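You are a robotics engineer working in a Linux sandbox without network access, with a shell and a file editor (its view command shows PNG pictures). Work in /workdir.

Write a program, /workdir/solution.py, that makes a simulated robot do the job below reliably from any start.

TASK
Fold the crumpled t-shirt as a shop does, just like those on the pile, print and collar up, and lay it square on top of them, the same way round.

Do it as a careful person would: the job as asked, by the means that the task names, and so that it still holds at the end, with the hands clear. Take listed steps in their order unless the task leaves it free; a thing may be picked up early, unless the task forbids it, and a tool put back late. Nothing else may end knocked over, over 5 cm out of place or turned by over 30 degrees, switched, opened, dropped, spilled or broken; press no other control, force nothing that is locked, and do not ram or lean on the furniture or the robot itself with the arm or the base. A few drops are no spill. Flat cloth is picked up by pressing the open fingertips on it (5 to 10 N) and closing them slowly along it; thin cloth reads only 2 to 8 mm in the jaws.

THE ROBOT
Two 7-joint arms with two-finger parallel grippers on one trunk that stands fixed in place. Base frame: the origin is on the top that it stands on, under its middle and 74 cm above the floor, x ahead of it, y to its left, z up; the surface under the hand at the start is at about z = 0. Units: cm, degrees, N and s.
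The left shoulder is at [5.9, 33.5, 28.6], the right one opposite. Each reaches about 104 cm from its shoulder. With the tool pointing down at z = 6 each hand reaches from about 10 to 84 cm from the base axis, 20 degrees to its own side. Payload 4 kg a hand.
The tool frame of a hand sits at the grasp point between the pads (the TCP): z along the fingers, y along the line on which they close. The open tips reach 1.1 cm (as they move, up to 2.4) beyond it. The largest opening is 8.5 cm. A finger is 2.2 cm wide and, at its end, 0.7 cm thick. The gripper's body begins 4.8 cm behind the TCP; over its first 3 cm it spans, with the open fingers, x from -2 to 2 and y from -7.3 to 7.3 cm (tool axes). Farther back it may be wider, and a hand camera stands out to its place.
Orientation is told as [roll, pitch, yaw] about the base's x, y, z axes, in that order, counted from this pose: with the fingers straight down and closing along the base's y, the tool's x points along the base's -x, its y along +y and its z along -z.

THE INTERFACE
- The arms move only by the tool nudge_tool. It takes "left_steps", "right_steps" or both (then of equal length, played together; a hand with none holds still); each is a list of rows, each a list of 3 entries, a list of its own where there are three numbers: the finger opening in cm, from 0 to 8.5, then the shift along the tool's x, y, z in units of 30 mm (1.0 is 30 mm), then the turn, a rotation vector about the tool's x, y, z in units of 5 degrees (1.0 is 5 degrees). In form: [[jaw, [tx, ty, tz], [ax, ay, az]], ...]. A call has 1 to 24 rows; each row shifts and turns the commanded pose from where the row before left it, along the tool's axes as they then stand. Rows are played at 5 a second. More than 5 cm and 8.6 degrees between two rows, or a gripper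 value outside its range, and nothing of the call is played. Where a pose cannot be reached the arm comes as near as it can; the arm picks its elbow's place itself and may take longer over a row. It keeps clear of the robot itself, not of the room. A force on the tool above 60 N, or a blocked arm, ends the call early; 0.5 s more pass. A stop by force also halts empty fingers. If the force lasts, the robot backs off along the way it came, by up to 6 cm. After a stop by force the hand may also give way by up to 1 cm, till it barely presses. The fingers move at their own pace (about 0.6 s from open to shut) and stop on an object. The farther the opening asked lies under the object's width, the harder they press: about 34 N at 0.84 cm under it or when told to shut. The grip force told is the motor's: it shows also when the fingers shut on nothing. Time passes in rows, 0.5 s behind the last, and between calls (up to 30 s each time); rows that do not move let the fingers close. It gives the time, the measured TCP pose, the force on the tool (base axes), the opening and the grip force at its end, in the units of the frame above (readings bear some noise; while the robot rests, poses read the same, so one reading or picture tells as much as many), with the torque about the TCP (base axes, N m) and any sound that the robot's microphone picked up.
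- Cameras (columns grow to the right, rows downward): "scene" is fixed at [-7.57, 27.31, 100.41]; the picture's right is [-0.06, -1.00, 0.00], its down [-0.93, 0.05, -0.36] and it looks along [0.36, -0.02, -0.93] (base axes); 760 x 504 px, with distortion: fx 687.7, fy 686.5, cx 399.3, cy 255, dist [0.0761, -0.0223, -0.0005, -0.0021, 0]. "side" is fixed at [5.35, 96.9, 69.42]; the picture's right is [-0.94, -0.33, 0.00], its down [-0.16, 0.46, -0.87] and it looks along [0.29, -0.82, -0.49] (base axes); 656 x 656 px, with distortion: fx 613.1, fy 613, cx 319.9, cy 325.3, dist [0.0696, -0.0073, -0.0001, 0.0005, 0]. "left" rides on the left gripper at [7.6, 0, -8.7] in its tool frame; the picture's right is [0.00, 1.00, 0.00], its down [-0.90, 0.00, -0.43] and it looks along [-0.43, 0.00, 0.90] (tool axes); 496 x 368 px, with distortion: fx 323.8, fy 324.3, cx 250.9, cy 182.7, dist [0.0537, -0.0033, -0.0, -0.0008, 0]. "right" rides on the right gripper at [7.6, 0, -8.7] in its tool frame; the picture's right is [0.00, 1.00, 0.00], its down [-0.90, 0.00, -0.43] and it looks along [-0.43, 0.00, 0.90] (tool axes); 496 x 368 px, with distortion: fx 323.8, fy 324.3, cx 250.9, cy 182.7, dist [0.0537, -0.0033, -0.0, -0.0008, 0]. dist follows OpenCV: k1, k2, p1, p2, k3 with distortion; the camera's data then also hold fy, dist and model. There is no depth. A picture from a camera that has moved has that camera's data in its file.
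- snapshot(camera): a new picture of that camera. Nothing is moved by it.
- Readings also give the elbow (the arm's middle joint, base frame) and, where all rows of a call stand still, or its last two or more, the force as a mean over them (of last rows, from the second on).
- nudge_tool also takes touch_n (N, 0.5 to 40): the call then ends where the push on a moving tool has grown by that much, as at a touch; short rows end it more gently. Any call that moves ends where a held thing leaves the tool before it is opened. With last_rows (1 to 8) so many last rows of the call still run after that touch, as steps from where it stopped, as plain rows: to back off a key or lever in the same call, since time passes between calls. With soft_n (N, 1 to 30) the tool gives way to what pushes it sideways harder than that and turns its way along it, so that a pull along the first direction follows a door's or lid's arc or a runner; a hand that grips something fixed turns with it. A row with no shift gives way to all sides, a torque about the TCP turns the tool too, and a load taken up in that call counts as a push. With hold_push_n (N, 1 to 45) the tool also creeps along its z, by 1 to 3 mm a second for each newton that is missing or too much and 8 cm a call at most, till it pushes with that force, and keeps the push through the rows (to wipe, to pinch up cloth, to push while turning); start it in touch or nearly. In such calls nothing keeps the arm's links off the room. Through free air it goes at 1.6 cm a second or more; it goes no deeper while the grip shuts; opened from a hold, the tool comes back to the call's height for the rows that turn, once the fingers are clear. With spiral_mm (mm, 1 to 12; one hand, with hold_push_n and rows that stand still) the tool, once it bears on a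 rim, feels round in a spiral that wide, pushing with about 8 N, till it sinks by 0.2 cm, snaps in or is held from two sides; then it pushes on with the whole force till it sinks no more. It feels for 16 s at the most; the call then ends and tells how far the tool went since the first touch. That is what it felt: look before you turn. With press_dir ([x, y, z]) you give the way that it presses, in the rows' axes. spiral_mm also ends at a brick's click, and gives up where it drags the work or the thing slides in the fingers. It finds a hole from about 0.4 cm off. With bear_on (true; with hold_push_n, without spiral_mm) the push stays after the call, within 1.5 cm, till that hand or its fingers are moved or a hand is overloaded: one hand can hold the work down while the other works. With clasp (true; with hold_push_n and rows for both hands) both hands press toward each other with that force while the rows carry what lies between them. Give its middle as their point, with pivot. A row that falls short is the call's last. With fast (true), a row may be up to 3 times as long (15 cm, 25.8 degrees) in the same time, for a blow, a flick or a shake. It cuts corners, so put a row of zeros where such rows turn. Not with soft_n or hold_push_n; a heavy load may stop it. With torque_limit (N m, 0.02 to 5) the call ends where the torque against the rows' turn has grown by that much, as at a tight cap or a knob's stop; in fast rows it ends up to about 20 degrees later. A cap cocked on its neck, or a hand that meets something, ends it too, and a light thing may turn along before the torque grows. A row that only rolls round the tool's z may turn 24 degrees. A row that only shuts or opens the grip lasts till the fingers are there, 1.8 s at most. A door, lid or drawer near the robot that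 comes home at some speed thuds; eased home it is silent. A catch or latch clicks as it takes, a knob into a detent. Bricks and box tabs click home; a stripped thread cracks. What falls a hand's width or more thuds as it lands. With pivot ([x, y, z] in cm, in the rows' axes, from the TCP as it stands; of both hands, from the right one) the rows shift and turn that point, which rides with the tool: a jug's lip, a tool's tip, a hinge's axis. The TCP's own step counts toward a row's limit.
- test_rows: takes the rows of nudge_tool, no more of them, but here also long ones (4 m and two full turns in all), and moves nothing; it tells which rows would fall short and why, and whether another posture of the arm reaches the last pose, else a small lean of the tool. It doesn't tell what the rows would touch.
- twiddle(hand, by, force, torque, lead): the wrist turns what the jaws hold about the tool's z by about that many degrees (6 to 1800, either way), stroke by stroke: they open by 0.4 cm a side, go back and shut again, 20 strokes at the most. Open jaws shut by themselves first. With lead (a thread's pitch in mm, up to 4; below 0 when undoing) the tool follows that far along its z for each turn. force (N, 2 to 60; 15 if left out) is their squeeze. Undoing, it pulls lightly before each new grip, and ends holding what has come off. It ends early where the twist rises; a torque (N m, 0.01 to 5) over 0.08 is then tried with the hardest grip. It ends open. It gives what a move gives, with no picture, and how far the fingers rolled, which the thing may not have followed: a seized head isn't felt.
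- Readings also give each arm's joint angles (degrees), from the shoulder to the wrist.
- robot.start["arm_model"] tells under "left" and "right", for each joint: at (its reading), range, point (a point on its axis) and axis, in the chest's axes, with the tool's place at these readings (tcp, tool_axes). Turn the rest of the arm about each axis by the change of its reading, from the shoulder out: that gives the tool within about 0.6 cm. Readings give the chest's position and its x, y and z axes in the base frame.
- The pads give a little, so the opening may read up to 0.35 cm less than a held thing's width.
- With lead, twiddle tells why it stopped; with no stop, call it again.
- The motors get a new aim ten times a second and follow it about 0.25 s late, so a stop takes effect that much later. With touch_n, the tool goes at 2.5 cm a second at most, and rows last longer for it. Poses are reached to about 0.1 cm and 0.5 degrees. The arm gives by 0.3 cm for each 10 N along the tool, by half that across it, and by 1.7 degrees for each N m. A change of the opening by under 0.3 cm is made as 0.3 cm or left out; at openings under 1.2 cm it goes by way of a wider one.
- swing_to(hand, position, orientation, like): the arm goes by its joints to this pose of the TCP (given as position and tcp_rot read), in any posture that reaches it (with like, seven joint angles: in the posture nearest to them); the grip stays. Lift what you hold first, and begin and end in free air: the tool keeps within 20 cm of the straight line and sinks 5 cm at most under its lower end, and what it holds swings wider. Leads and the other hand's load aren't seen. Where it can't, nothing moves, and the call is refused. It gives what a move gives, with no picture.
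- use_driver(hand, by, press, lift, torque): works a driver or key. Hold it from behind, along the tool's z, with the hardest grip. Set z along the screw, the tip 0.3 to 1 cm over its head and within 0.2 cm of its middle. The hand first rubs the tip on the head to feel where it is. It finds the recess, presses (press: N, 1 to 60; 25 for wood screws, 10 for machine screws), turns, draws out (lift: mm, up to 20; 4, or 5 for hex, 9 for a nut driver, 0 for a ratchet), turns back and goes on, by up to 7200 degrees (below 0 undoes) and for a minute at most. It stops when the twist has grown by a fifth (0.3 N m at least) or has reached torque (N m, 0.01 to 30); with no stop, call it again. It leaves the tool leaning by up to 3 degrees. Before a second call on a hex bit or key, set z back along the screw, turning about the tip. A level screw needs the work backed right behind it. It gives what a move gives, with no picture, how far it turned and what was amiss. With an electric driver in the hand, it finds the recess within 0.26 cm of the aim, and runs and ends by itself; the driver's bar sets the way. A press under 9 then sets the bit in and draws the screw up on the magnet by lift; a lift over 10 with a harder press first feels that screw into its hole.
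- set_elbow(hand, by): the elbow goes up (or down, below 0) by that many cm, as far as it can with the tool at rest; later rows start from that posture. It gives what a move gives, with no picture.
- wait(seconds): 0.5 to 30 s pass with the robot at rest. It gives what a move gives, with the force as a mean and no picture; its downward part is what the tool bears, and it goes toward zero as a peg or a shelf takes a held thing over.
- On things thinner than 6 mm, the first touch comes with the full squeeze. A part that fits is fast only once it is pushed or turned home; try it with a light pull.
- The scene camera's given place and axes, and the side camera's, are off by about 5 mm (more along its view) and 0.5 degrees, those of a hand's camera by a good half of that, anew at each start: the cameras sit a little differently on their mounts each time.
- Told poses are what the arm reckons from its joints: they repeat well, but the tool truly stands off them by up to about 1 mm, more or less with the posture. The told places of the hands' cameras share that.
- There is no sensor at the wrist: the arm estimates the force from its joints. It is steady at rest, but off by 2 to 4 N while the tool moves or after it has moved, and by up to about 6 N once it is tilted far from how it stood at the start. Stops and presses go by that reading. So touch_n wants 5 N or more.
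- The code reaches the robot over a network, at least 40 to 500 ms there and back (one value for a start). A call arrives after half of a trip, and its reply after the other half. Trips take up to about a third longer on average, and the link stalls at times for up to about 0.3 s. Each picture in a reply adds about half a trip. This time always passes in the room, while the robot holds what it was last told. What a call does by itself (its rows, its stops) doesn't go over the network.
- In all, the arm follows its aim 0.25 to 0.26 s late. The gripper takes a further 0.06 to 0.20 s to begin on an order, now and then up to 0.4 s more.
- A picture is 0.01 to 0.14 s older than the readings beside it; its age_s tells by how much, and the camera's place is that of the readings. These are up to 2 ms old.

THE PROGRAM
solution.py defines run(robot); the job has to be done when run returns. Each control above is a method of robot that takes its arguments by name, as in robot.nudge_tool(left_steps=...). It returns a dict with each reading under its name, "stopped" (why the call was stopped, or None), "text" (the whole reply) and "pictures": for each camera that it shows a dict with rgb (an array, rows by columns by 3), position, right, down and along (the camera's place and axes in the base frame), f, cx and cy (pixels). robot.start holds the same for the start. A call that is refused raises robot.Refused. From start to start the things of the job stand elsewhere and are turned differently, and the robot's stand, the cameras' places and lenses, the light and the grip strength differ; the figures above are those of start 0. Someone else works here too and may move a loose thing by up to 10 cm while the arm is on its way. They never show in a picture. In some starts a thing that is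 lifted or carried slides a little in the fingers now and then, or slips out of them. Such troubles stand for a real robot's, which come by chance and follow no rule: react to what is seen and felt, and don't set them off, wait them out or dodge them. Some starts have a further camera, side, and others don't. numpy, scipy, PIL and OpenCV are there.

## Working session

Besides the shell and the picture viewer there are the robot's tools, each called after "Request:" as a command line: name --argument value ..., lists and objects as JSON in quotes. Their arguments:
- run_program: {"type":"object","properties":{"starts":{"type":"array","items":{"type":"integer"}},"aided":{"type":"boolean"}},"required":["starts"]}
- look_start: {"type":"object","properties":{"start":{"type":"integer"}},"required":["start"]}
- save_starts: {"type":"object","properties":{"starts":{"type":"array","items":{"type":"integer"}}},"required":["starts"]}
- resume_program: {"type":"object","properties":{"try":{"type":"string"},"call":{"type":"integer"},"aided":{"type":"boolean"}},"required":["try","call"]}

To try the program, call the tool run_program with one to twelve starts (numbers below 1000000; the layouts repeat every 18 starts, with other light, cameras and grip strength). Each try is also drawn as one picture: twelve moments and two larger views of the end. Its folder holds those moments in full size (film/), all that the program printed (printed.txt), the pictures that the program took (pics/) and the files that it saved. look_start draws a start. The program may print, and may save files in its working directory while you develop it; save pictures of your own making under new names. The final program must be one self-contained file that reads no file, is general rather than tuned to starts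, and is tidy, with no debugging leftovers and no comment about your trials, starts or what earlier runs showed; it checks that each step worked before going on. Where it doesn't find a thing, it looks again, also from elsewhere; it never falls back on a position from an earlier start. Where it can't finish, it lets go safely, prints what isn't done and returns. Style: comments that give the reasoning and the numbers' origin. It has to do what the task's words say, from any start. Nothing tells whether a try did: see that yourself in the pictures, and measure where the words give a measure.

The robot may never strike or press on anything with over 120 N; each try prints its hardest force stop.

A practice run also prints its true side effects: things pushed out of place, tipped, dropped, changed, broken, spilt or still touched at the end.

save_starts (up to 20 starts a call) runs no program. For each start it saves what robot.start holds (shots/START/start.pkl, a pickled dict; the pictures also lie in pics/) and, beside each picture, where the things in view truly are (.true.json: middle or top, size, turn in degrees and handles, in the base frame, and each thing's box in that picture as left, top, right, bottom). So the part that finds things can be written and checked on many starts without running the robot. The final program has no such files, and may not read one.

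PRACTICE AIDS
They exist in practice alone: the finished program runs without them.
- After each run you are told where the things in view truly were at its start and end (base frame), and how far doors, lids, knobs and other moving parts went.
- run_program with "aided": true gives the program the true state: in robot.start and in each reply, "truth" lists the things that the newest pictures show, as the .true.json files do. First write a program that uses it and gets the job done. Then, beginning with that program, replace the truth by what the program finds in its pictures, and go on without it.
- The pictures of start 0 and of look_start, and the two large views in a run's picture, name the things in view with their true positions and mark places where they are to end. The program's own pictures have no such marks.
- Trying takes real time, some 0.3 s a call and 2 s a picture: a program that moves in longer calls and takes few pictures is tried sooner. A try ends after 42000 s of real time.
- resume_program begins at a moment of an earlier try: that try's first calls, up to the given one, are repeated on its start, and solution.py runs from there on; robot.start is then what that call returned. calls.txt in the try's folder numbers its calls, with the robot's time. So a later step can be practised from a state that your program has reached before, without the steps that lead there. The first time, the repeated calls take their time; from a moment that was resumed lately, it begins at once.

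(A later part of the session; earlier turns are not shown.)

```bash
cd /workdir && cat dev/a_base.py dev/b_room.py
```

```text
import collections
import itertools
import re

import cv2
import numpy as np
from scipy import ndimage
from scipy.optimize import minimize
from scipy.sparse.csgraph import dijkstra
from scipy.spatial.transform import Rotation

HANDS = ('left', 'right')
OTHER = {'left': 'right', 'right': 'left'}
SIDES = (-1, 1)
UP = np.array([0., 0., 1.])


class Trouble(Exception):
    """A step could not be planned, or did not go as planned."""


# ---------------------------------------------------------------- geometry

def unit(v):
    v = np.asarray(v, float)
    return v / np.maximum(np.linalg.norm(v, axis=-1, keepdims=True), 1e-9)


def heading(deg):
    return np.array([np.cos(np.radians(deg)), np.sin(np.radians(deg))])


def bearing(v):
    return np.degrees(np.arctan2(v[1], v[0]))


def wrap(deg):
    return (deg + 180) % 360 - 180


def turn2(deg):
    c, s = heading(deg)
    return np.array([[c, -s], [s, c]])


def at(xy, z):
    return np.array([xy[0], xy[1], z], float)


def facing(pair, inside):
    """The bearing that the edge through two points faces, away from the point `inside`."""
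    out = bearing(pair[1] - pair[0]) + 90
    return out + 180 * ((inside - np.mean(pair, 0)) @ heading(out) > 0)


class Frame:
    """Axes on the table whose y points to a shirt's collar; `outline` is the shirt's, in these axes."""
    outline = None

    def __init__(self, origin, collar):
        self.origin, self.collar, self.axes = origin, collar, turn2(collar - 90)

    def world(self, xy):
        return self.origin + np.asarray(xy, float) @ self.axes.T

    def local(self, xy):
        return (xy - self.origin) @ self.axes

    def side_at(self, side, y):
        """How far out the cloth reaches on this side (1 or -1) at this y."""
        near = self.outline[abs(self.outline[:, 1] - y) < 1]
        return (side * near[:, 0]).max() if len(near) else 0.

    def end_at(self, end, x):
        """The y that the cloth reaches at this x, toward the collar (1) or the hem (-1)."""
        near = self.outline[abs(self.outline[:, 0] - x) < 1]
        return end * (end * near[:, 1]).max() if len(near) else -20.


def about(axis, deg):
    """Rotation matrices about base axis 0, 1 or 2; deg may be an array."""
    a = np.radians(np.asarray(deg, float))
    i, j = (axis + 1) % 3, (axis + 2) % 3
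    R = np.zeros(a.shape + (3, 3))
    R[..., axis, axis] = 1
    R[..., i, i] = R[..., j, j] = np.cos(a)
    R[..., j, i] = np.sin(a)
    R[..., i, j] = -np.sin(a)
    return R


TOOL_DOWN = np.diag([-1., 1., -1.])


def tool(yaw, pitch=0., roll=0.):
    """Tool axes for told angles. At pitch 0 the hand's camera looks toward the yaw;
    a positive pitch tips the fingers toward the camera's side."""
    return about(2, yaw) @ about(1, pitch) @ about(0, roll) @ TOOL_DOWN


def told_angles(R):
    return Rotation.from_matrix(R @ TOOL_DOWN).as_euler('xyz', degrees=True)


def turn_between(A, B):
    return Rotation.from_matrix(A.T @ B).as_rotvec(degrees=True)


# ---------------------------------------------------------------- cameras

def project(cam, points):
    """Pixels of base-frame points; far outside the picture for what the lens cannot see."""
    d = np.asarray(points, float) - cam['position']
    depth = d @ cam['along']
    x, y = (d @ cam[k] / np.maximum(depth, 1e-3) for k in ('right', 'down'))
    k1, k2, p1, p2, k3 = cam.get('dist', np.zeros(5))
    r2 = np.minimum(x * x + y * y, 2.0)
    gain = 1 + r2 * (k1 + r2 * (k2 + r2 * k3))
    u = x * gain + 2 * p1 * x * y + p2 * (r2 + 2 * x * x)
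    v = y * gain + 2 * p2 * x * y + p1 * (r2 + 2 * y * y)
    pixel = np.stack([cam['cx'] + cam['f'] * u, cam['cy'] + cam.get('fy', cam['f']) * v], -1)
    return np.where(((depth < 1) | (r2 >= 2.0))[..., None], -1e4, pixel)


def on_plane(cam, pixels, z):
    """Where the rays through these pixels meet the level z."""
    K = np.array([[cam['f'], 0, cam['cx']], [0, cam.get('fy', cam['f']), cam['cy']], [0, 0, 1]])
    xy = cv2.undistortPoints(np.asarray(pixels, float).reshape(-1, 1, 2), K,
                             np.asarray(cam.get('dist', np.zeros(5)), float)).reshape(-1, 2)
    ray = xy[:, :1] * cam['right'] + xy[:, 1:] * cam['down'] + cam['along']
    reach = (z - cam['position'][2]) / np.minimum(ray[:, 2], -0.05)
    return (cam['position'] + ray * reach[:, None])[:, :2]


class Chart:
    """A square map of a level plane; its columns run along `angle`, its rows 90 degrees on."""

    def __init__(self, centre, half, scale, angle=0.):
        self.centre, self.scale, self.axes = np.asarray(centre, float), scale, turn2(angle)
        self.n = int(2 * half * scale)

    def world(self, pixels):
        return self.centre + (np.asarray(pixels) - (self.n - 1) / 2) / self.scale @ self.axes.T

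    def pixel(self, xy):
        return (np.asarray(xy) - self.centre) @ self.axes * self.scale + (self.n - 1) / 2

    def cells(self):
        return self.world(np.stack(np.meshgrid(np.arange(self.n), np.arange(self.n)), -1))

    def warp(self, cam, z, *images):
        xy = self.cells()
        uv = project(cam, np.dstack([xy, np.full(xy.shape[:2], z)])).astype(np.float32)
        return [cv2.remap(np.asarray(im, np.float32), uv[..., 0], uv[..., 1], cv2.INTER_LINEAR) for im in images]

    def fill(self, polygon):
        out = np.zeros((self.n, self.n), np.uint8)
        cv2.fillPoly(out, [np.round(self.pixel(polygon) * 16).astype(np.int32)], 1, shift=4)
        return out > 0

    def read(self, image, xy):
        p = self.pixel(xy)
        return ndimage.map_coordinates(np.asarray(image, np.float32), [p[..., 1], p[..., 0]], order=1, mode='nearest')


def disc(radius):
    r = max(1, int(round(radius)))
    return cv2.getStructuringElement(cv2.MORPH_ELLIPSE, (2 * r + 1, 2 * r + 1))


def grow(mask, radius):
    return cv2.dilate(mask.astype(np.uint8), disc(radius)) > 0


def shrink(mask, radius):
    return cv2.erode(mask.astype(np.uint8), disc(radius)) > 0


# ---------------------------------------------------------------- the robot's body

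# Link lengths as read off robot.start['arm_model']; its side offsets (under 1 cm) are left to the margins.
SHOULDER = {'left': np.array([6., 33., 28.6]), 'right': np.array([6., -33., 28.6])}
MIRROR = {'left': 1, 'right': -1}
UPPER_ARM, FOREARM, WRIST_TO_TCP = 42.1, 31.4, 31.0
JOINT_LIMIT = np.array([175, 126, 175, 145, 175, 117, 175])
LENS = np.array([7.6, 0., -8.7])
LENS_PITCH = 25.5  # the pitch at which a hand's camera looks straight down
# Balls (x, y, z, radius) that cover the hand, in tool axes: fingers, knuckles, body, camera, wrist module.
HAND_BALLS = np.array([[0, 2, -1, 2.2], [0, -2, -1, 2.2], [0, 4, -6, 3.4], [0, -4, -6, 3.4], [0, 0, -11, 4.8],
                       [8, 0, -9.5, 2.8], [0, 0, -16, 4.6], [5.5, 2.5, -16, 3], [5.5, -2.5, -16, 3],
                       [0, 0, -21, 4.6], [0, 0, -26, 4.8], [0, 0, -31, 6]])
# Balls that cover the camera mast between the arms, as triangulated from the fixed cameras.
MAST = np.array([[1.5, 0, 5, 6], [-6, 0, 7, 6], [-12, 0, 78, 9]]
                + [[0.5 - 0.22 * z, 0, z, 3] for z in range(12, 76, 4)])


def forward(hand, q):
    """Elbow, wrist and tool axes for joint angles q[..., 7]."""
    q, s = np.asarray(q, float), MIRROR[hand]
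    R = about(2, -s * q[..., 0]) @ about(1, q[..., 1])
    elbow = SHOULDER[hand] + UPPER_ARM * R[..., 2]
    R = R @ about(2, s * q[..., 2]) @ about(1, q[..., 3])
    wrist = elbow + FOREARM * R[..., 2]
    return elbow, wrist, R @ about(2, s * q[..., 4]) @ about(1, q[..., 5]) @ about(2, s * q[..., 6] + 180)


def inverse(hand, p, R):
    """Joint angles with the elbow up, the posture the arm itself keeps to; NaN out of reach."""
    s = MIRROR[hand]
    w = p - WRIST_TO_TCP * R[..., 2] - SHOULDER[hand]
    azimuth = np.degrees(np.arctan2(w[..., 1], w[..., 0]))
    span = np.linalg.norm(w, axis=-1)
    with np.errstate(invalid='ignore'):
        bend = np.arccos((span ** 2 - UPPER_ARM ** 2 - FOREARM ** 2) / (2 * UPPER_ARM * FOREARM))
    lean = np.arccos(w[..., 2] / span) - np.arctan2(FOREARM * np.sin(bend), UPPER_ARM + FOREARM * np.cos(bend))
    W = np.swapaxes(about(2, azimuth) @ about(1, np.degrees(lean + bend)), -1, -2) @ R
    wrist = np.degrees([np.arctan2(W[..., 1, 2], W[..., 0, 2]), np.arccos(np.clip(W[..., 2, 2], -1, 1)),
                        np.arctan2(-W[..., 2, 1], W[..., 2, 0])])
    return np.stack([-s * azimuth, np.degrees(lean), 0 * span, np.degrees(bend),
                     s * wrist[0], wrist[1], s * wrist[2]], -1)


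def drifted(hand, planned):
    """The postures in which the arm really goes through the poses of these: it changes its joints as little as
    it can, so the elbow lags behind the hand's swing by up to 25 cm."""
    q, taken = planned[0], [planned[0]]
    for a, b in zip(planned, planned[1:]):
        for goal in a + np.outer((0.33, 0.67, 1, 1), b - a):
            _, wrist, R = forward(hand, np.vstack([goal, q, q + 0.01 * np.eye(7)]))
            place = np.c_[wrist, WRIST_TO_TCP * R.reshape(-1, 9)]
            q = q + np.linalg.lstsq((place[2:] - place[1]).T / 0.01, place[0] - place[1], rcond=0.01)[0]
        taken.append(q)
    return np.array(taken)


def arm_balls(hand, q):
    """Balls [..., n, 4] that cover the moving links; the hand's come last."""
    elbow, wrist, R = forward(hand, q)
    shoulder = np.broadcast_to(SHOULDER[hand], elbow.shape)
    links = [shoulder + t * (elbow - shoulder) for t in np.linspace(0.16, 1, 7)]
    links += [elbow + t * (wrist - elbow) for t in (0.2, 0.4, 0.6, 0.8)]
    tcp = wrist + WRIST_TO_TCP * R[..., 2]
    centres = np.concatenate([np.stack(links, -2), tcp[..., None, :] + HAND_BALLS[:, :3] @ np.swapaxes(R, -1, -2)], -2)
    radii = np.r_[6, 5.2, 5, 5, 5, 5.5, 7, 5.5, 5, 5, 5, HAND_BALLS[:, 3]]
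    return np.concatenate([centres, np.broadcast_to(radii[:, None], centres.shape[:-1] + (1,))], -1)


def column_balls(hand):
    return np.array([[*SHOULDER[hand][:2], z, r] for z, r in ((3, 5), (9, 5), (15, 5), (21, 5.5), (28, 7))])


def gap_between(a, b):
    """The narrowest gap between two sets of balls."""
    d = np.linalg.norm(a[..., :, None, :3] - b[..., None, :, :3], axis=-1) - a[..., :, None, 3] - b[..., None, :, 3]
    return d.min((-1, -2))


def hidden_by_robot(cam, name, joints):
    """The pixels of a picture that the robot covers."""
    h, w = cam['rgb'].shape[:2]
    mask = np.zeros((h, w), np.uint8)
    balls = [MAST] + [column_balls(k) for k in HANDS]
    for k in HANDS:
        arm = arm_balls(k, joints[k])
        balls.append(arm[:-len(HAND_BALLS)] if k == name else arm)
    balls = np.vstack(balls)
    shell = unit([d for d in itertools.product((-1, 0, 1), repeat=3) if any(d)])
    for outline in project(cam, balls[:, None, :3] + shell * (balls[:, None, 3:] + 1.5)):
        outline = outline[outline[:, 0] > -5e3]
        if len(outline) > 2:
            cv2.fillConvexPoly(mask, cv2.convexHull(outline.astype(np.int32)), 1)
    if name in HANDS:
        # The hand's own open fingers: blocks from 4 cm out, and from just beyond their tips back.
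        for side in (-1, 1):
            block = np.array(list(itertools.product((-1.25, 1.3), (4.05 * side, 5.5 * side), (1.3, -4.5)))) - LENS
            view = dict(cam, position=np.zeros(3), right=np.array([0, 1., 0]),
                        down=np.array([-.902, 0, -.431]), along=np.array([-.431, 0, .902]))
            outline = np.vstack([project(view, block), [[w / 2 + side * w * 0.6, h * 0.9], [w / 2 + side * w * 0.6, h * 1.2]]])
            cv2.fillConvexPoly(mask, cv2.convexHull(outline.astype(np.int32)), 1)
    return mask > 0


# ---------------------------------------------------------------- the room

def cloth_pixels(rgb):
    """Teal and the print's blue. The table is grey and the wall brown, so neither lacks this much red."""
    r, g, b = np.moveaxis(cv2.GaussianBlur(np.asarray(rgb, np.float32), (0, 0), 0.7), -1, 0)
    return ((g + b) / 2 - r > 0.24 * np.maximum(g, b) + 3) & (b > 0.75 * g)


class Room:
    """The table top as a rectangle, and which of its sides have a wall, voted from every picture so far."""

    def __init__(self):
        self.chart = Chart((10, 0), 130, 1.0)
        self.seen, self.alike, self.joined, self.wood = np.zeros((4, self.chart.n, self.chart.n))
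        # The robot stands on the table, so the strip that joins its three feet is table.
        self.feet = np.array([[x + dx, y + dy] for x, y in ((6, 33), (6, -33), (0, 0))
                              for dx, dy in ((3, 0), (-3, 0), (0, 3), (0, -3))], float)
        self.top = self.chart.fill(cv2.convexHull(self.feet.astype(np.float32))[:, 0])
        self.pile, self.ease, self.waiting = None, None, {h: drawn_in(self, h) for h in HANDS}
        self.shaded = np.linalg.norm(self.chart.cells()[:, :, None] - self.feet, axis=-1).min(-1) < 6

    def add(self, cam):
        """Vote for the cells that are smooth and of the table's colour, and against the others."""
        rgb = cv2.GaussianBlur(cam['rgb'].astype(np.float32), (0, 0), 1.5) + 2
        light = np.log(rgb.mean(-1))
        rough = np.hypot(cv2.Sobel(light, -1, 1, 0), cv2.Sobel(light, -1, 0, 1)) / 8
        cloth = cloth_pixels(cam['rgb'])
        rgb, rough, free, cloth = self.chart.warp(cam, 0, rgb, cv2.dilate(rough, disc(1)), ~cam['hidden'], cloth)
        free = (free > 0.99) & ~grow(cloth > 0.2, 4) & ~self.shaded
        sample = free & self.top
        if sample.sum() < 40:
            return
        tint = np.log(np.maximum(rgb, 1) / np.median(rgb[sample], 0))
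        light, warmth = tint.mean(-1), tint[..., 0] - tint[..., 2]
        alike = (abs(warmth) < 0.055) & (light > -0.35) & (light < 0.3) & (rough < 0.012)
        # Grey flagstones have the table's colour, but an edge always parts them from it.
        parts = ndimage.label(alike & free)[0]
        self.joined += np.isin(parts, parts[sample & alike])
        self.alike += free & alike
        self.seen += free
        self.wood += free * ((warmth > 0.13) & (light < -0.3))

    def fit(self):
        """The rectangle round the feet that gathers the most votes; unseen cells count slightly against."""
        score = np.select([self.seen == 0, 2 * self.alike < self.seen, self.joined > 0], [-0.05, -8, 1], 0.3)
        best = max(self._fit_at(score, a) for a in range(0, 90, 3))
        _, self.angle, lo, hi = max(self._fit_at(score, best[1] + a) for a in np.arange(-2, 2.1, 0.5))
        self.axes, self.lo, self.hi = turn2(self.angle), np.array(lo), np.array(hi)
        self.corners = np.array([lo, (hi[0], lo[1]), hi, (lo[0], hi[1])]) @ self.axes.T
        self.top |= shrink(self.chart.fill(self.corners), 3) & (score > 0)
        self.sides = [(s * self.axes[:, k], s * bound[k]) for k in (0, 1) for s, bound in ((-1, lo), (1, hi))]
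        cells = self.chart.cells()
        wood = []
        for i, (normal, offset) in enumerate(self.sides):
            k = 1 - i // 2
            beyond, along = cells @ normal - offset, cells @ self.axes[:, k]
            strip = (beyond > 2) & (beyond < 14) & (along > lo[k]) & (along < hi[k])
            wood.append((self.wood[strip].sum() + 30) / (self.seen[strip].sum() + 50))
        # The table is pushed up to the wall with its woodiest long side; a sign on that wall is flush with the
        # edge. Any other side that may have a wall beyond it gets 15 cm of air.
        k = int(np.argmin(self.hi - self.lo))
        self.back = 2 * k + int(wood[2 * k + 1] > wood[2 * k])
        self.walls = [(normal, offset + (1 if i == self.back else 15)) for i, (normal, offset) in enumerate(self.sides)
                      if i == self.back or (wood[i] > 0.45 and i // 2 != k)]

    def _fit_at(self, score, angle):
        turned = Chart((0, 0), 130, 1.0, angle)
        total = cv2.integral(self.chart.read(score, turned.cells()).astype(np.float64))
        feet = turned.pixel(self.feet).astype(int)
        (u0, v0), (u1, v1) = feet.min(0), feet.max(0)
        a, b, c, d = u0, u1, v0, v1
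        for _ in range(5):
            run = total[d] - total[c]
            a, b = np.argmin(run[:u0 + 1]), u1 + np.argmax(run[u1:])
            run = total[:, b] - total[:, a]
            c, d = np.argmin(run[:v0 + 1]), v1 + np.argmax(run[v1:])
        half = turned.n / 2
        return run[d] - run[c], angle, (a - half, c - half), (b - half, d - half)

    def clearance(self, balls):
        """How far balls [..., n, 4] keep from the walls, the table and the pile."""
        xy, z, r = balls[..., :2], balls[..., 2], balls[..., 3]
        gap = z - r + 1
        for normal, offset in self.walls:
            gap = np.minimum(gap, offset - xy @ normal - r)
        if self.pile:
            outside = np.maximum(abs(self.pile.local(xy)) - self.pile.size / 2, 0)
            gap = np.minimum(gap, np.sqrt((outside ** 2).sum(-1) + np.maximum(z - self.pile.top, 0) ** 2) - r + 1)
        return gap.min(-1)

    def elbow_room(self, xy):
        """How far points on the table lie from the robot's feet, the pile and the wall; and from the open edges."""
        blocked = np.minimum(self.sides[self.back][1] + 1 - xy @ self.sides[self.back][0], 99)
        for x, y, r in ((6, 33, 5), (6, -33, 5), (0, 0, 5.5)):
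            blocked = np.minimum(blocked, np.linalg.norm(xy - (x, y), axis=-1) - r)
        if self.pile:
            outside = abs(self.pile.local(xy)) - self.pile.size / 2 - 0.7
            blocked = np.minimum(blocked, np.linalg.norm(np.maximum(outside, 0), axis=-1) + np.minimum(outside.max(-1), 0))
        # The fitted rectangle is about 1 cm shy of each true edge, whose blur votes against it.
        return blocked, np.min([offset + 1 - xy @ normal for normal, offset in self.sides], 0)
```

```bash
cd /workdir && cat dev/c_plan.py dev/d_arms.py
```

```text
# ---------------------------------------------------------------- planning the arms

TIP = 2.3  # the nearly shut fingertips reach this far beyond the TCP; paths are told for that point
SELF_GAP = 1.5  # kept between the robot's own parts, beyond the balls that cover them
APPROACH = 11  # the height from which the fingertips go straight down
LEAN_STEP = 9
LEANS = np.array([(x, y) for x in range(-63, 64, LEAN_STEP) for y in range(-63, 64, LEAN_STEP)
                  if np.hypot(x, y) < 68], float)
LEAN_CHANGE = np.linalg.norm(LEANS[:, None] - LEANS, axis=-1)
FIXED_PARTS = {h: np.vstack([MAST, column_balls(OTHER[h])]) for h in HANDS}


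def leaned(yaw, lean):
    """Tool axes at this yaw, with the hand's body leaning from upright by the level vector `lean` (degrees)."""
    lean = np.asarray(lean, float)
    axis = np.stack([-lean[..., 1], lean[..., 0], 0 * lean[..., 0]], -1)
    tilt = Rotation.from_rotvec(axis.reshape(-1, 3), degrees=True).as_matrix().reshape(lean.shape[:-1] + (3, 3))
    return tilt @ tool(yaw)


def joints_for(hand, tip, R):
    return inverse(hand, tip - TIP * R[..., 2], R)


def slack(room, hand, q, other=None):
    """The least room (cm) that postures q leave to anything; 4 degrees to a joint's end count as 1 cm."""
    lost = np.isnan(q).any(-1)
    q = np.nan_to_num(q)
    balls = arm_balls(hand, q)
    gaps = [room.clearance(balls), gap_between(balls, FIXED_PARTS[hand]) - SELF_GAP,
            gap_between(balls[..., -len(HAND_BALLS):, :], column_balls(hand)) - SELF_GAP,
            (JOINT_LIMIT - (8, 5, 0, 3, 70, 5, 14) - abs(q)).min(-1) / 4,
            (q[..., 3] - 26) / 5, (q[..., 5] - 14) / 4]  # a straight elbow or wrist is singular
    if other is not None:
        gaps.append(gap_between(balls, other) - SELF_GAP)
    return np.where(lost, -20, np.min(gaps, 0))


def real_slack(room, paths):
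    """The least room left along the joint paths {hand: q} of both arms, once their elbows have drifted."""
    real = {h: drifted(h, q) if len(q) > 1 else q for h, q in paths.items()}
    balls = {h: arm_balls(h, q) for h, q in real.items()}
    return min(gap_between(*balls.values()).min(),
               *(min(room.clearance(b).min(), gap_between(b, FIXED_PARTS[h]).min()) for h, b in balls.items()))


class Way:
    """How a pinched point is to be carried: the fingertips' points, and how far the cloth has turned at each.
    The jaws close along the bearing `closing`, give or take `play`, and may then twist the cloth by `give`;
    `wish` are the leans that suit the cloth best."""

    def __init__(self, tips, turns, closing, play=30, wish=0., give=35, tilt=0.):
        self.tips, self.closing, self.play, self.give = np.asarray(tips, float), closing, play, give
        self.turns, self.tilt = np.broadcast_to(np.asarray(turns, float), len(self.tips)), tilt
        self.wish = np.broadcast_to(wish, (len(self.tips), 2))

    def holds(self, room, hand):
        """The ways for this hand to pinch, best first: (cost, yaws, lean). Both fingertips must meet the
        table together, so the hand may lean only about the line on which they close."""
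        off, side, pitch = np.array(list(itertools.product(np.linspace(-self.play, self.play, 1 + 2 * (self.play // 15)),
                                                           (90, -90), range(-48, 49, 8)))).T
        yaw = self.closing + side + off
        lean = heading(yaw).T * pitch[:, None] + self.tilt
        R = leaned(yaw, lean)
        room_left = np.minimum(*(slack(room, hand, joints_for(hand, self.tips[0] + z * UP, R)) for z in (0, APPROACH)))
        # The last joint is at mid range with the camera outward; it must not run into its end on the way.
        azimuth = np.unwrap(bearing((self.tips - SHOULDER[hand]).T), period=360)
        wound = wrap(yaw - azimuth[0] - 180)[:, None] + self.turns - azimuth + azimuth[0]
        twist = np.clip(np.clip(wound, -140, 140) - wound, -self.give, self.give) * np.minimum(np.arange(len(azimuth)) / 3, 1)
        wound = abs(wound + twist).max(1)
        cost = (((lean - self.wish[0]) ** 2).sum(1) / 600 + (off / 40) ** 2 + np.maximum(1.5 - room_left, 0) ** 2
                + (np.maximum(wound - 120, 0) / 30) ** 2 + (abs(twist).max(1) / 30) ** 2)
        return [(cost[i], yaw[i] + self.turns + twist[i], lean[i])
                for i in np.argsort(cost) if room_left[i] > 0 and wound[i] < 160]


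class Track:
    """A way with a hand on it: the tool's yaw and lean at each point."""

    def __init__(self, hand, way, yaws, lean):
        self.hand, self.tips, self.wish, self.yaws = hand, way.tips.copy(), way.wish, yaws
        self.leans = np.tile(lean, (len(self.tips), 1))

    def axes(self):
        return leaned(self.yaws, self.leans)

    def joints(self):
        return joints_for(self.hand, self.tips, self.axes())

    def balls(self):
        return arm_balls(self.hand, np.nan_to_num(self.joints()))

    def poses(self):
        return [(tip - TIP * R[:, 2], R) for tip, R in zip(self.tips, self.axes())]

    def choose_leans(self, room, other):
        """Lean as little as reach and clearance allow: a shortest path over a grid of leans."""
        R = leaned(self.yaws[:, None], np.broadcast_to(LEANS, (len(self.tips),) + LEANS.shape))
        room_left = slack(room, self.hand, joints_for(self.hand, self.tips[:, None], R), other[:, None])
        cost = ((LEANS - self.wish[:, None]) ** 2).sum(-1) / 900 + 3 * np.maximum(1.2 - room_left, 0) ** 2 + 30 * (room_left < 0)
        change = np.where(LEAN_CHANGE < 2.3 * LEAN_STEP, (LEAN_CHANGE / 14) ** 2, 1e4)
        total, back = (np.linalg.norm(LEANS - self.leans[0], axis=-1) / 8) ** 2 + cost[1], []
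        for row in cost[2:]:
            ways = total[:, None] + change
            back.append(ways.argmin(0))
            total = ways.min(0) + row
        nodes = [int(total.argmin())]
        for step in back[::-1]:
            nodes.append(step[nodes[-1]])
        self.leans[1:] = LEANS[nodes[::-1]]


class Carry:
    """Tracks that are played together, with the resting posture of a hand that has none."""

    def __init__(self, room, tracks):
        self.room, self.tracks, self.hands, self.rest = room, tracks, [t.hand for t in tracks], {}
        for t in tracks:
            t.choose_leans(room, np.full((len(t.tips), 1, 4), (0, 0, -99, 1)))
        if len(tracks) == 1:
            idle, t = OTHER[tracks[0].hand], tracks[0]
            cloth = np.array([[x, y, z, 8] for x, y, top in t.tips for z in (0, top / 2)])
            self.rest[idle] = parking(room, idle, np.vstack([t.balls()[::2, 5::2].reshape(-1, 4), cloth]))
        for t in (tracks + tracks[::-1][1:]):
            if self.least_slack() > 1.2:
                break
            t.choose_leans(room, self.beside(t))
        self.slack = min(self.least_slack(), self.choose_approach())
        if self.slack > 0:
            self.slack = min(self.slack, real_slack(room, {h: q[None] for h, q in self.rest.items()}
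                                                    | {t.hand: np.vstack([self.approach[t.hand], t.joints()]) for t in tracks}))
        self.strain = sum(((t.leans - t.wish)[[0, -1]] ** 2).sum() / 600 + ((t.leans - t.wish) ** 2).sum(1).mean() / 900
                          for t in tracks) + max(1.2 - self.slack, 0) ** 2

    def beside(self, track):
        other = OTHER[track.hand]
        if other in self.rest:
            return np.tile(arm_balls(other, self.rest[other]), (len(track.tips), 1, 1))
        return next(t.balls() for t in self.tracks if t.hand == other)

    def least_slack(self):
        # A jump of a wrist joint means that it would have to turn through its end.
        return min(-20 if abs(np.diff(t.joints(), axis=0)).max() > 100 else
                   slack(self.room, t.hand, t.joints(), self.beside(t)).min() for t in self.tracks)

    def choose_approach(self):
        """The postures from which the hands go down to pinch: two hands start a little apart, so that the
        second can swing in beside the first. Returns the room that they leave."""
        middle, options = np.mean([t.tips[0] for t in self.tracks], 0), []
        for spread in (0, 2, 4):
            q = {t.hand: joints_for(t.hand, t.tips[0] + APPROACH * UP + spread * unit(t.tips[0] - middle), t.axes()[0])
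                 for t in self.tracks} | self.rest
            balls = {h: arm_balls(h, np.nan_to_num(q[h])) for h in HANDS}
            room_left = min(slack(self.room, h, q[h], balls[OTHER[h]]) for h in self.hands)
            options.append((min(room_left, 1) + min(gap_between(*balls.values()), 7) / 10 - spread / 100, room_left, q))
        _, room_left, self.approach = max(options, key=lambda o: o[0])
        return room_left

    def paths(self, first, end=None):
        return {t.hand: t.poses()[first:end] for t in self.tracks}


def plan_carry(room, ways, orders=None, tries=3):
    """The best Carry along these ways (one or two), or None."""
    options = []
    for hands in orders or itertools.permutations(HANDS, len(ways)):
        holds = [way.holds(room, hand)[:18] for hand, way in zip(hands, ways)]
        if not all(holds):
            continue
        apart = np.full([len(some) for some in holds], 9.)
        for height in (0, APPROACH) if len(ways) > 1 else ():
            spread = unit(ways[0].tips[0] - ways[1].tips[0]) * 2 * (height > 0)
            first, second = (np.array([arm_balls(hand, np.nan_to_num(joints_for(
                hand, way.tips[0] + height * UP + sign * spread, leaned(yaws[0], lean)))) for _, yaws, lean in some])
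                for hand, way, some, sign in zip(hands, ways, holds, (1, -1)))
            apart = np.minimum(apart, gap_between(first[:, None], second) - SELF_GAP)
        for pick in np.argwhere(apart > 0):
            chosen = [some[i] for some, i in zip(holds, pick)]
            options.append((sum(c[0] for c in chosen) + max(1.5 - apart[tuple(pick)], 0) ** 2, hands, chosen))
    best, tried = None, []
    for cost, hands, chosen in sorted(options, key=lambda o: o[0]):
        yaws = np.array([c[1][0] for c in chosen])
        if any(hands == h and abs(wrap(yaws - y)).max() < 40 for h, y in tried):
            continue
        tried.append((hands, yaws))
        carry = Carry(room, [Track(h, way, *hold[1:]) for h, way, hold in zip(hands, ways, chosen)])
        carry.strain += cost / 3
        if carry.slack > 0 and (best is None or carry.strain < best.strain):
            best = carry
        if len(tried) >= tries or (best and best.strain < 2):
            break
    return best


def route(room, hand, start, goal, other):
    """Joint waypoints from start to goal, clear of everything and above the cloth; None if there are none."""
    ends = np.array([start, goal], float)
    least = min(0.5, slack(room, hand, ends, other).min() - 0.3)
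    floor = min(11, (arm_balls(hand, ends)[..., 2] - arm_balls(hand, ends)[..., 3]).min() - 1)

    def free(a, b):
        q = np.linspace(a, b, 3 + int(abs(b - a)[:4].max() / 4 + abs(b - a)[4:].max() / 15))
        balls = arm_balls(hand, q)
        return slack(room, hand, q, other).min() >= least and (balls[..., 2] - balls[..., 3]).min() >= floor

    # Detours lead through postures with the arm drawn in or raised. The shortest way is tried,
    # and a blocked piece of it struck off, till one is free.
    vias = np.array([[b, lean, 0, bend, 0, wrist, ends[:, 6].mean()] for b in range(-160, 161, 20) for lean, bend, wrist in
                     ((-12, 100, 92), (-25, 125, 80), (-8, 78, 108), (10, 95, 75), (-30, 100, 108), (5, 125, 50), (-38, 135, 75))])
    nodes = np.vstack([ends, vias[slack(room, hand, vias, other) > 0.5]])
    apart = abs(nodes[:, None] - nodes) @ (1, 1, .5, .7, .2, .3, .1)
    length, tested = apart + 25, set()
    length[2:, 2:][apart[2:, 2:] > 110] = np.inf
    for _ in range(150):
        before = dijkstra(length, indices=1, return_predecessors=True)[1]
        if before[0] < 0:
            break
        way = [0]
        while way[-1] != 1:
            way.append(before[way[-1]])
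        for a, b in zip(way, way[1:]):
            if (a, b) not in tested and not free(nodes[a], nodes[b]):
                length[a, b] = length[b, a] = np.inf
                break
            tested.add((a, b))
        else:
            return list(nodes[way[1:]])
    return None


def drawn_in(room, hand, start=None):
    """The postures in which an arm can wait; with `start`, those that the wall does not cut off from there."""
    q = np.array([[b, lean, 0, bend, 0, 180 - lean - bend, 0] for b in range(-130, 131, 10)
                  for lean, bend in ((-10, 100), (-20, 122))], float)
    if start is None:
        return q
    reached = [p for p in q[slack(room, hand, q) > 0.5] if route(room, hand, start, p, None)]
    return np.array(reached) if reached else q


def parking(room, hand, away_from):
    """The drawn-in posture that keeps the arm farthest from these balls."""
    q = room.waiting[hand]
    apart = gap_between(arm_balls(hand, q)[:, 5:], away_from)
    score = np.minimum(apart, 28) - 10 * np.maximum(1.5 - slack(room, hand, q), 0) - abs(q[:, 0]) / 40
    return q[score.argmax()]


# ---------------------------------------------------------------- moving the arms

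class Arms:
    """The robot's calls in base-frame terms."""

    def __init__(self, robot, room):
        self.robot, self.room, self.state = robot, room, robot.start
        self.jaw = {h: 8.5 for h in HANDS}

    def pose(self, hand):
        roll, pitch, yaw = self.state[hand + '_tcp_rot']
        return np.array(self.state[hand + '_position'], float), tool(yaw, pitch, roll)

    def tip(self, hand):
        p, R = self.pose(hand)
        return p + TIP * R[:, 2]

    def joints(self, hand):
        return np.array(self.state[hand + '_joint angles'], float)

    def balls(self, hand):
        return arm_balls(hand, self.joints(hand))

    def gap(self, hand):
        return self.state[hand + '_finger_gap']

    def mark(self, name, cam):
        return dict(cam, rgb=balanced(cam['rgb']), hidden=hidden_by_robot(cam, name, {h: self.joints(h) for h in HANDS}))

    def picture(self, name):
        return self.mark(name, self.robot.snapshot(camera=name)['pictures'][name])

    def _send(self, rows, **options):
        self.state = self.robot.nudge_tool(**{h + '_steps': r for h, r in rows.items()}, **options)

    def play(self, paths, stride=4.8, **options):
        """Run the hands through lists of poses; True if they arrived. A row that falls short ends its call,
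        so the rest is sent again from there, without the pose that was out of reach."""
        goals = list(zip(*paths.values()))
        while goals:
            here = {h: self.pose(h) for h in paths}
            rows, leg_of_row = {h: [] for h in paths}, []
            for leg, goal in enumerate(goals):
                steps = {h: (p - here[h][0], turn_between(here[h][1], R)) for h, (p, R) in zip(paths, goal)}
                n = max(1 + int(max(np.linalg.norm(d) / stride, np.linalg.norm(w) / 8.3)) for d, w in steps.values())
                for (h, (d, w)), pose in zip(steps.items(), goal):
                    for i in range(n):
                        R = here[h][1] @ Rotation.from_rotvec(w * i / n, degrees=True).as_matrix()
                        rows[h].append([float(self.jaw[h]), (R.T @ d / n / 3).tolist(), (w / n / 5).tolist()])
                    here[h] = pose
                leg_of_row += [leg] * n
            self._send({h: r[:24] for h, r in rows.items()}, **options)
            if self.state['stopped']:
                return False
            short = re.search(r'as far as the arm can: row (\d+)', self.state['text'])
            goals = goals[leg_of_row[int(short[1]) - 1] + 1:] if short else goals[(leg_of_row + [len(goals)])[min(24, len(leg_of_row))]:]
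        return all(np.linalg.norm(self.pose(h)[0] - path[-1][0]) < 3 for h, path in paths.items())

    def must_play(self, paths, **options):
        """Like play, but only the cloth's slipping out may end the move early."""
        if not self.play(paths, **options) and 'left the tool' not in (self.state['stopped'] or ''):
            raise Trouble('an arm did not get along its way: %s' % (self.state['stopped'] or 'out of reach'))

    def work_jaws(self, openings, **options):
        self._send({h: [[float(w), [0, 0, 0], [0, 0, 0]] for w in ws] for h, ws in openings.items()}, **options)
        self.jaw.update({h: ws[-1] for h, ws in openings.items()})

    def _swing(self, hand, goal):
        """By the joints, in pieces whose bow stays well within the 20 cm that swing_to allows."""
        start = self.joints(hand)
        pieces = 1 + int(abs(goal - start)[0] * 0.011)
        for q in np.linspace(start, goal, pieces + 1)[1:]:
            _, wrist, R = forward(hand, q)
            p = wrist + WRIST_TO_TCP * R[:, 2]
            try:
                self.state = self.robot.swing_to(hand=hand, position=p.tolist(), orientation=told_angles(R).tolist(),
                                                 like=q.tolist())
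            except self.robot.Refused:
                _, wrists, axes = forward(hand, np.linspace(self.joints(hand), q, 12)[1:])
                self.play({hand: list(zip(wrists + WRIST_TO_TCP * axes[..., 2], axes))})
            if np.linalg.norm(self.pose(hand)[0] - p) > 2:
                raise Trouble('the %s arm did not get to where it was sent' % hand)

    def find_ways(self, goals, making_way=True):
        """Moves [(hand, waypoints)] that bring the arms to these postures, one making way if need be."""
        orders = [[(h, goals[h]) for h in order] for order in itertools.permutations(goals)]
        for h in HANDS if making_way else ():
            passing = np.vstack([arm_balls(OTHER[h], q) for q in
                                 np.linspace(self.joints(OTHER[h]), goals.get(OTHER[h], self.joints(OTHER[h])), 4)])
            orders.append([(h, parking(self.room, h, passing))] + [(k, goals[k]) for k in (OTHER[h], h) if k in goals])
        for order in orders:
            now, moves = {h: self.joints(h) for h in HANDS}, []
            for hand, goal in order:
                way = route(self.room, hand, now[hand], goal, arm_balls(OTHER[hand], now[OTHER[hand]]))
                if way is None or slack(self.room, hand, goal, arm_balls(OTHER[hand], now[OTHER[hand]])) < -0.5:
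                    break
                moves.append((hand, way))
                now[hand] = goal
            else:
                return moves
        return None

    def travel(self, goals):
        moves = self.find_ways(goals)
        if moves is None:
            raise Trouble('no free way for the arms')
        for hand, way in moves:
            for q in way:
                if abs(q - self.joints(hand)).max() > 3:
                    self._swing(hand, q)
```

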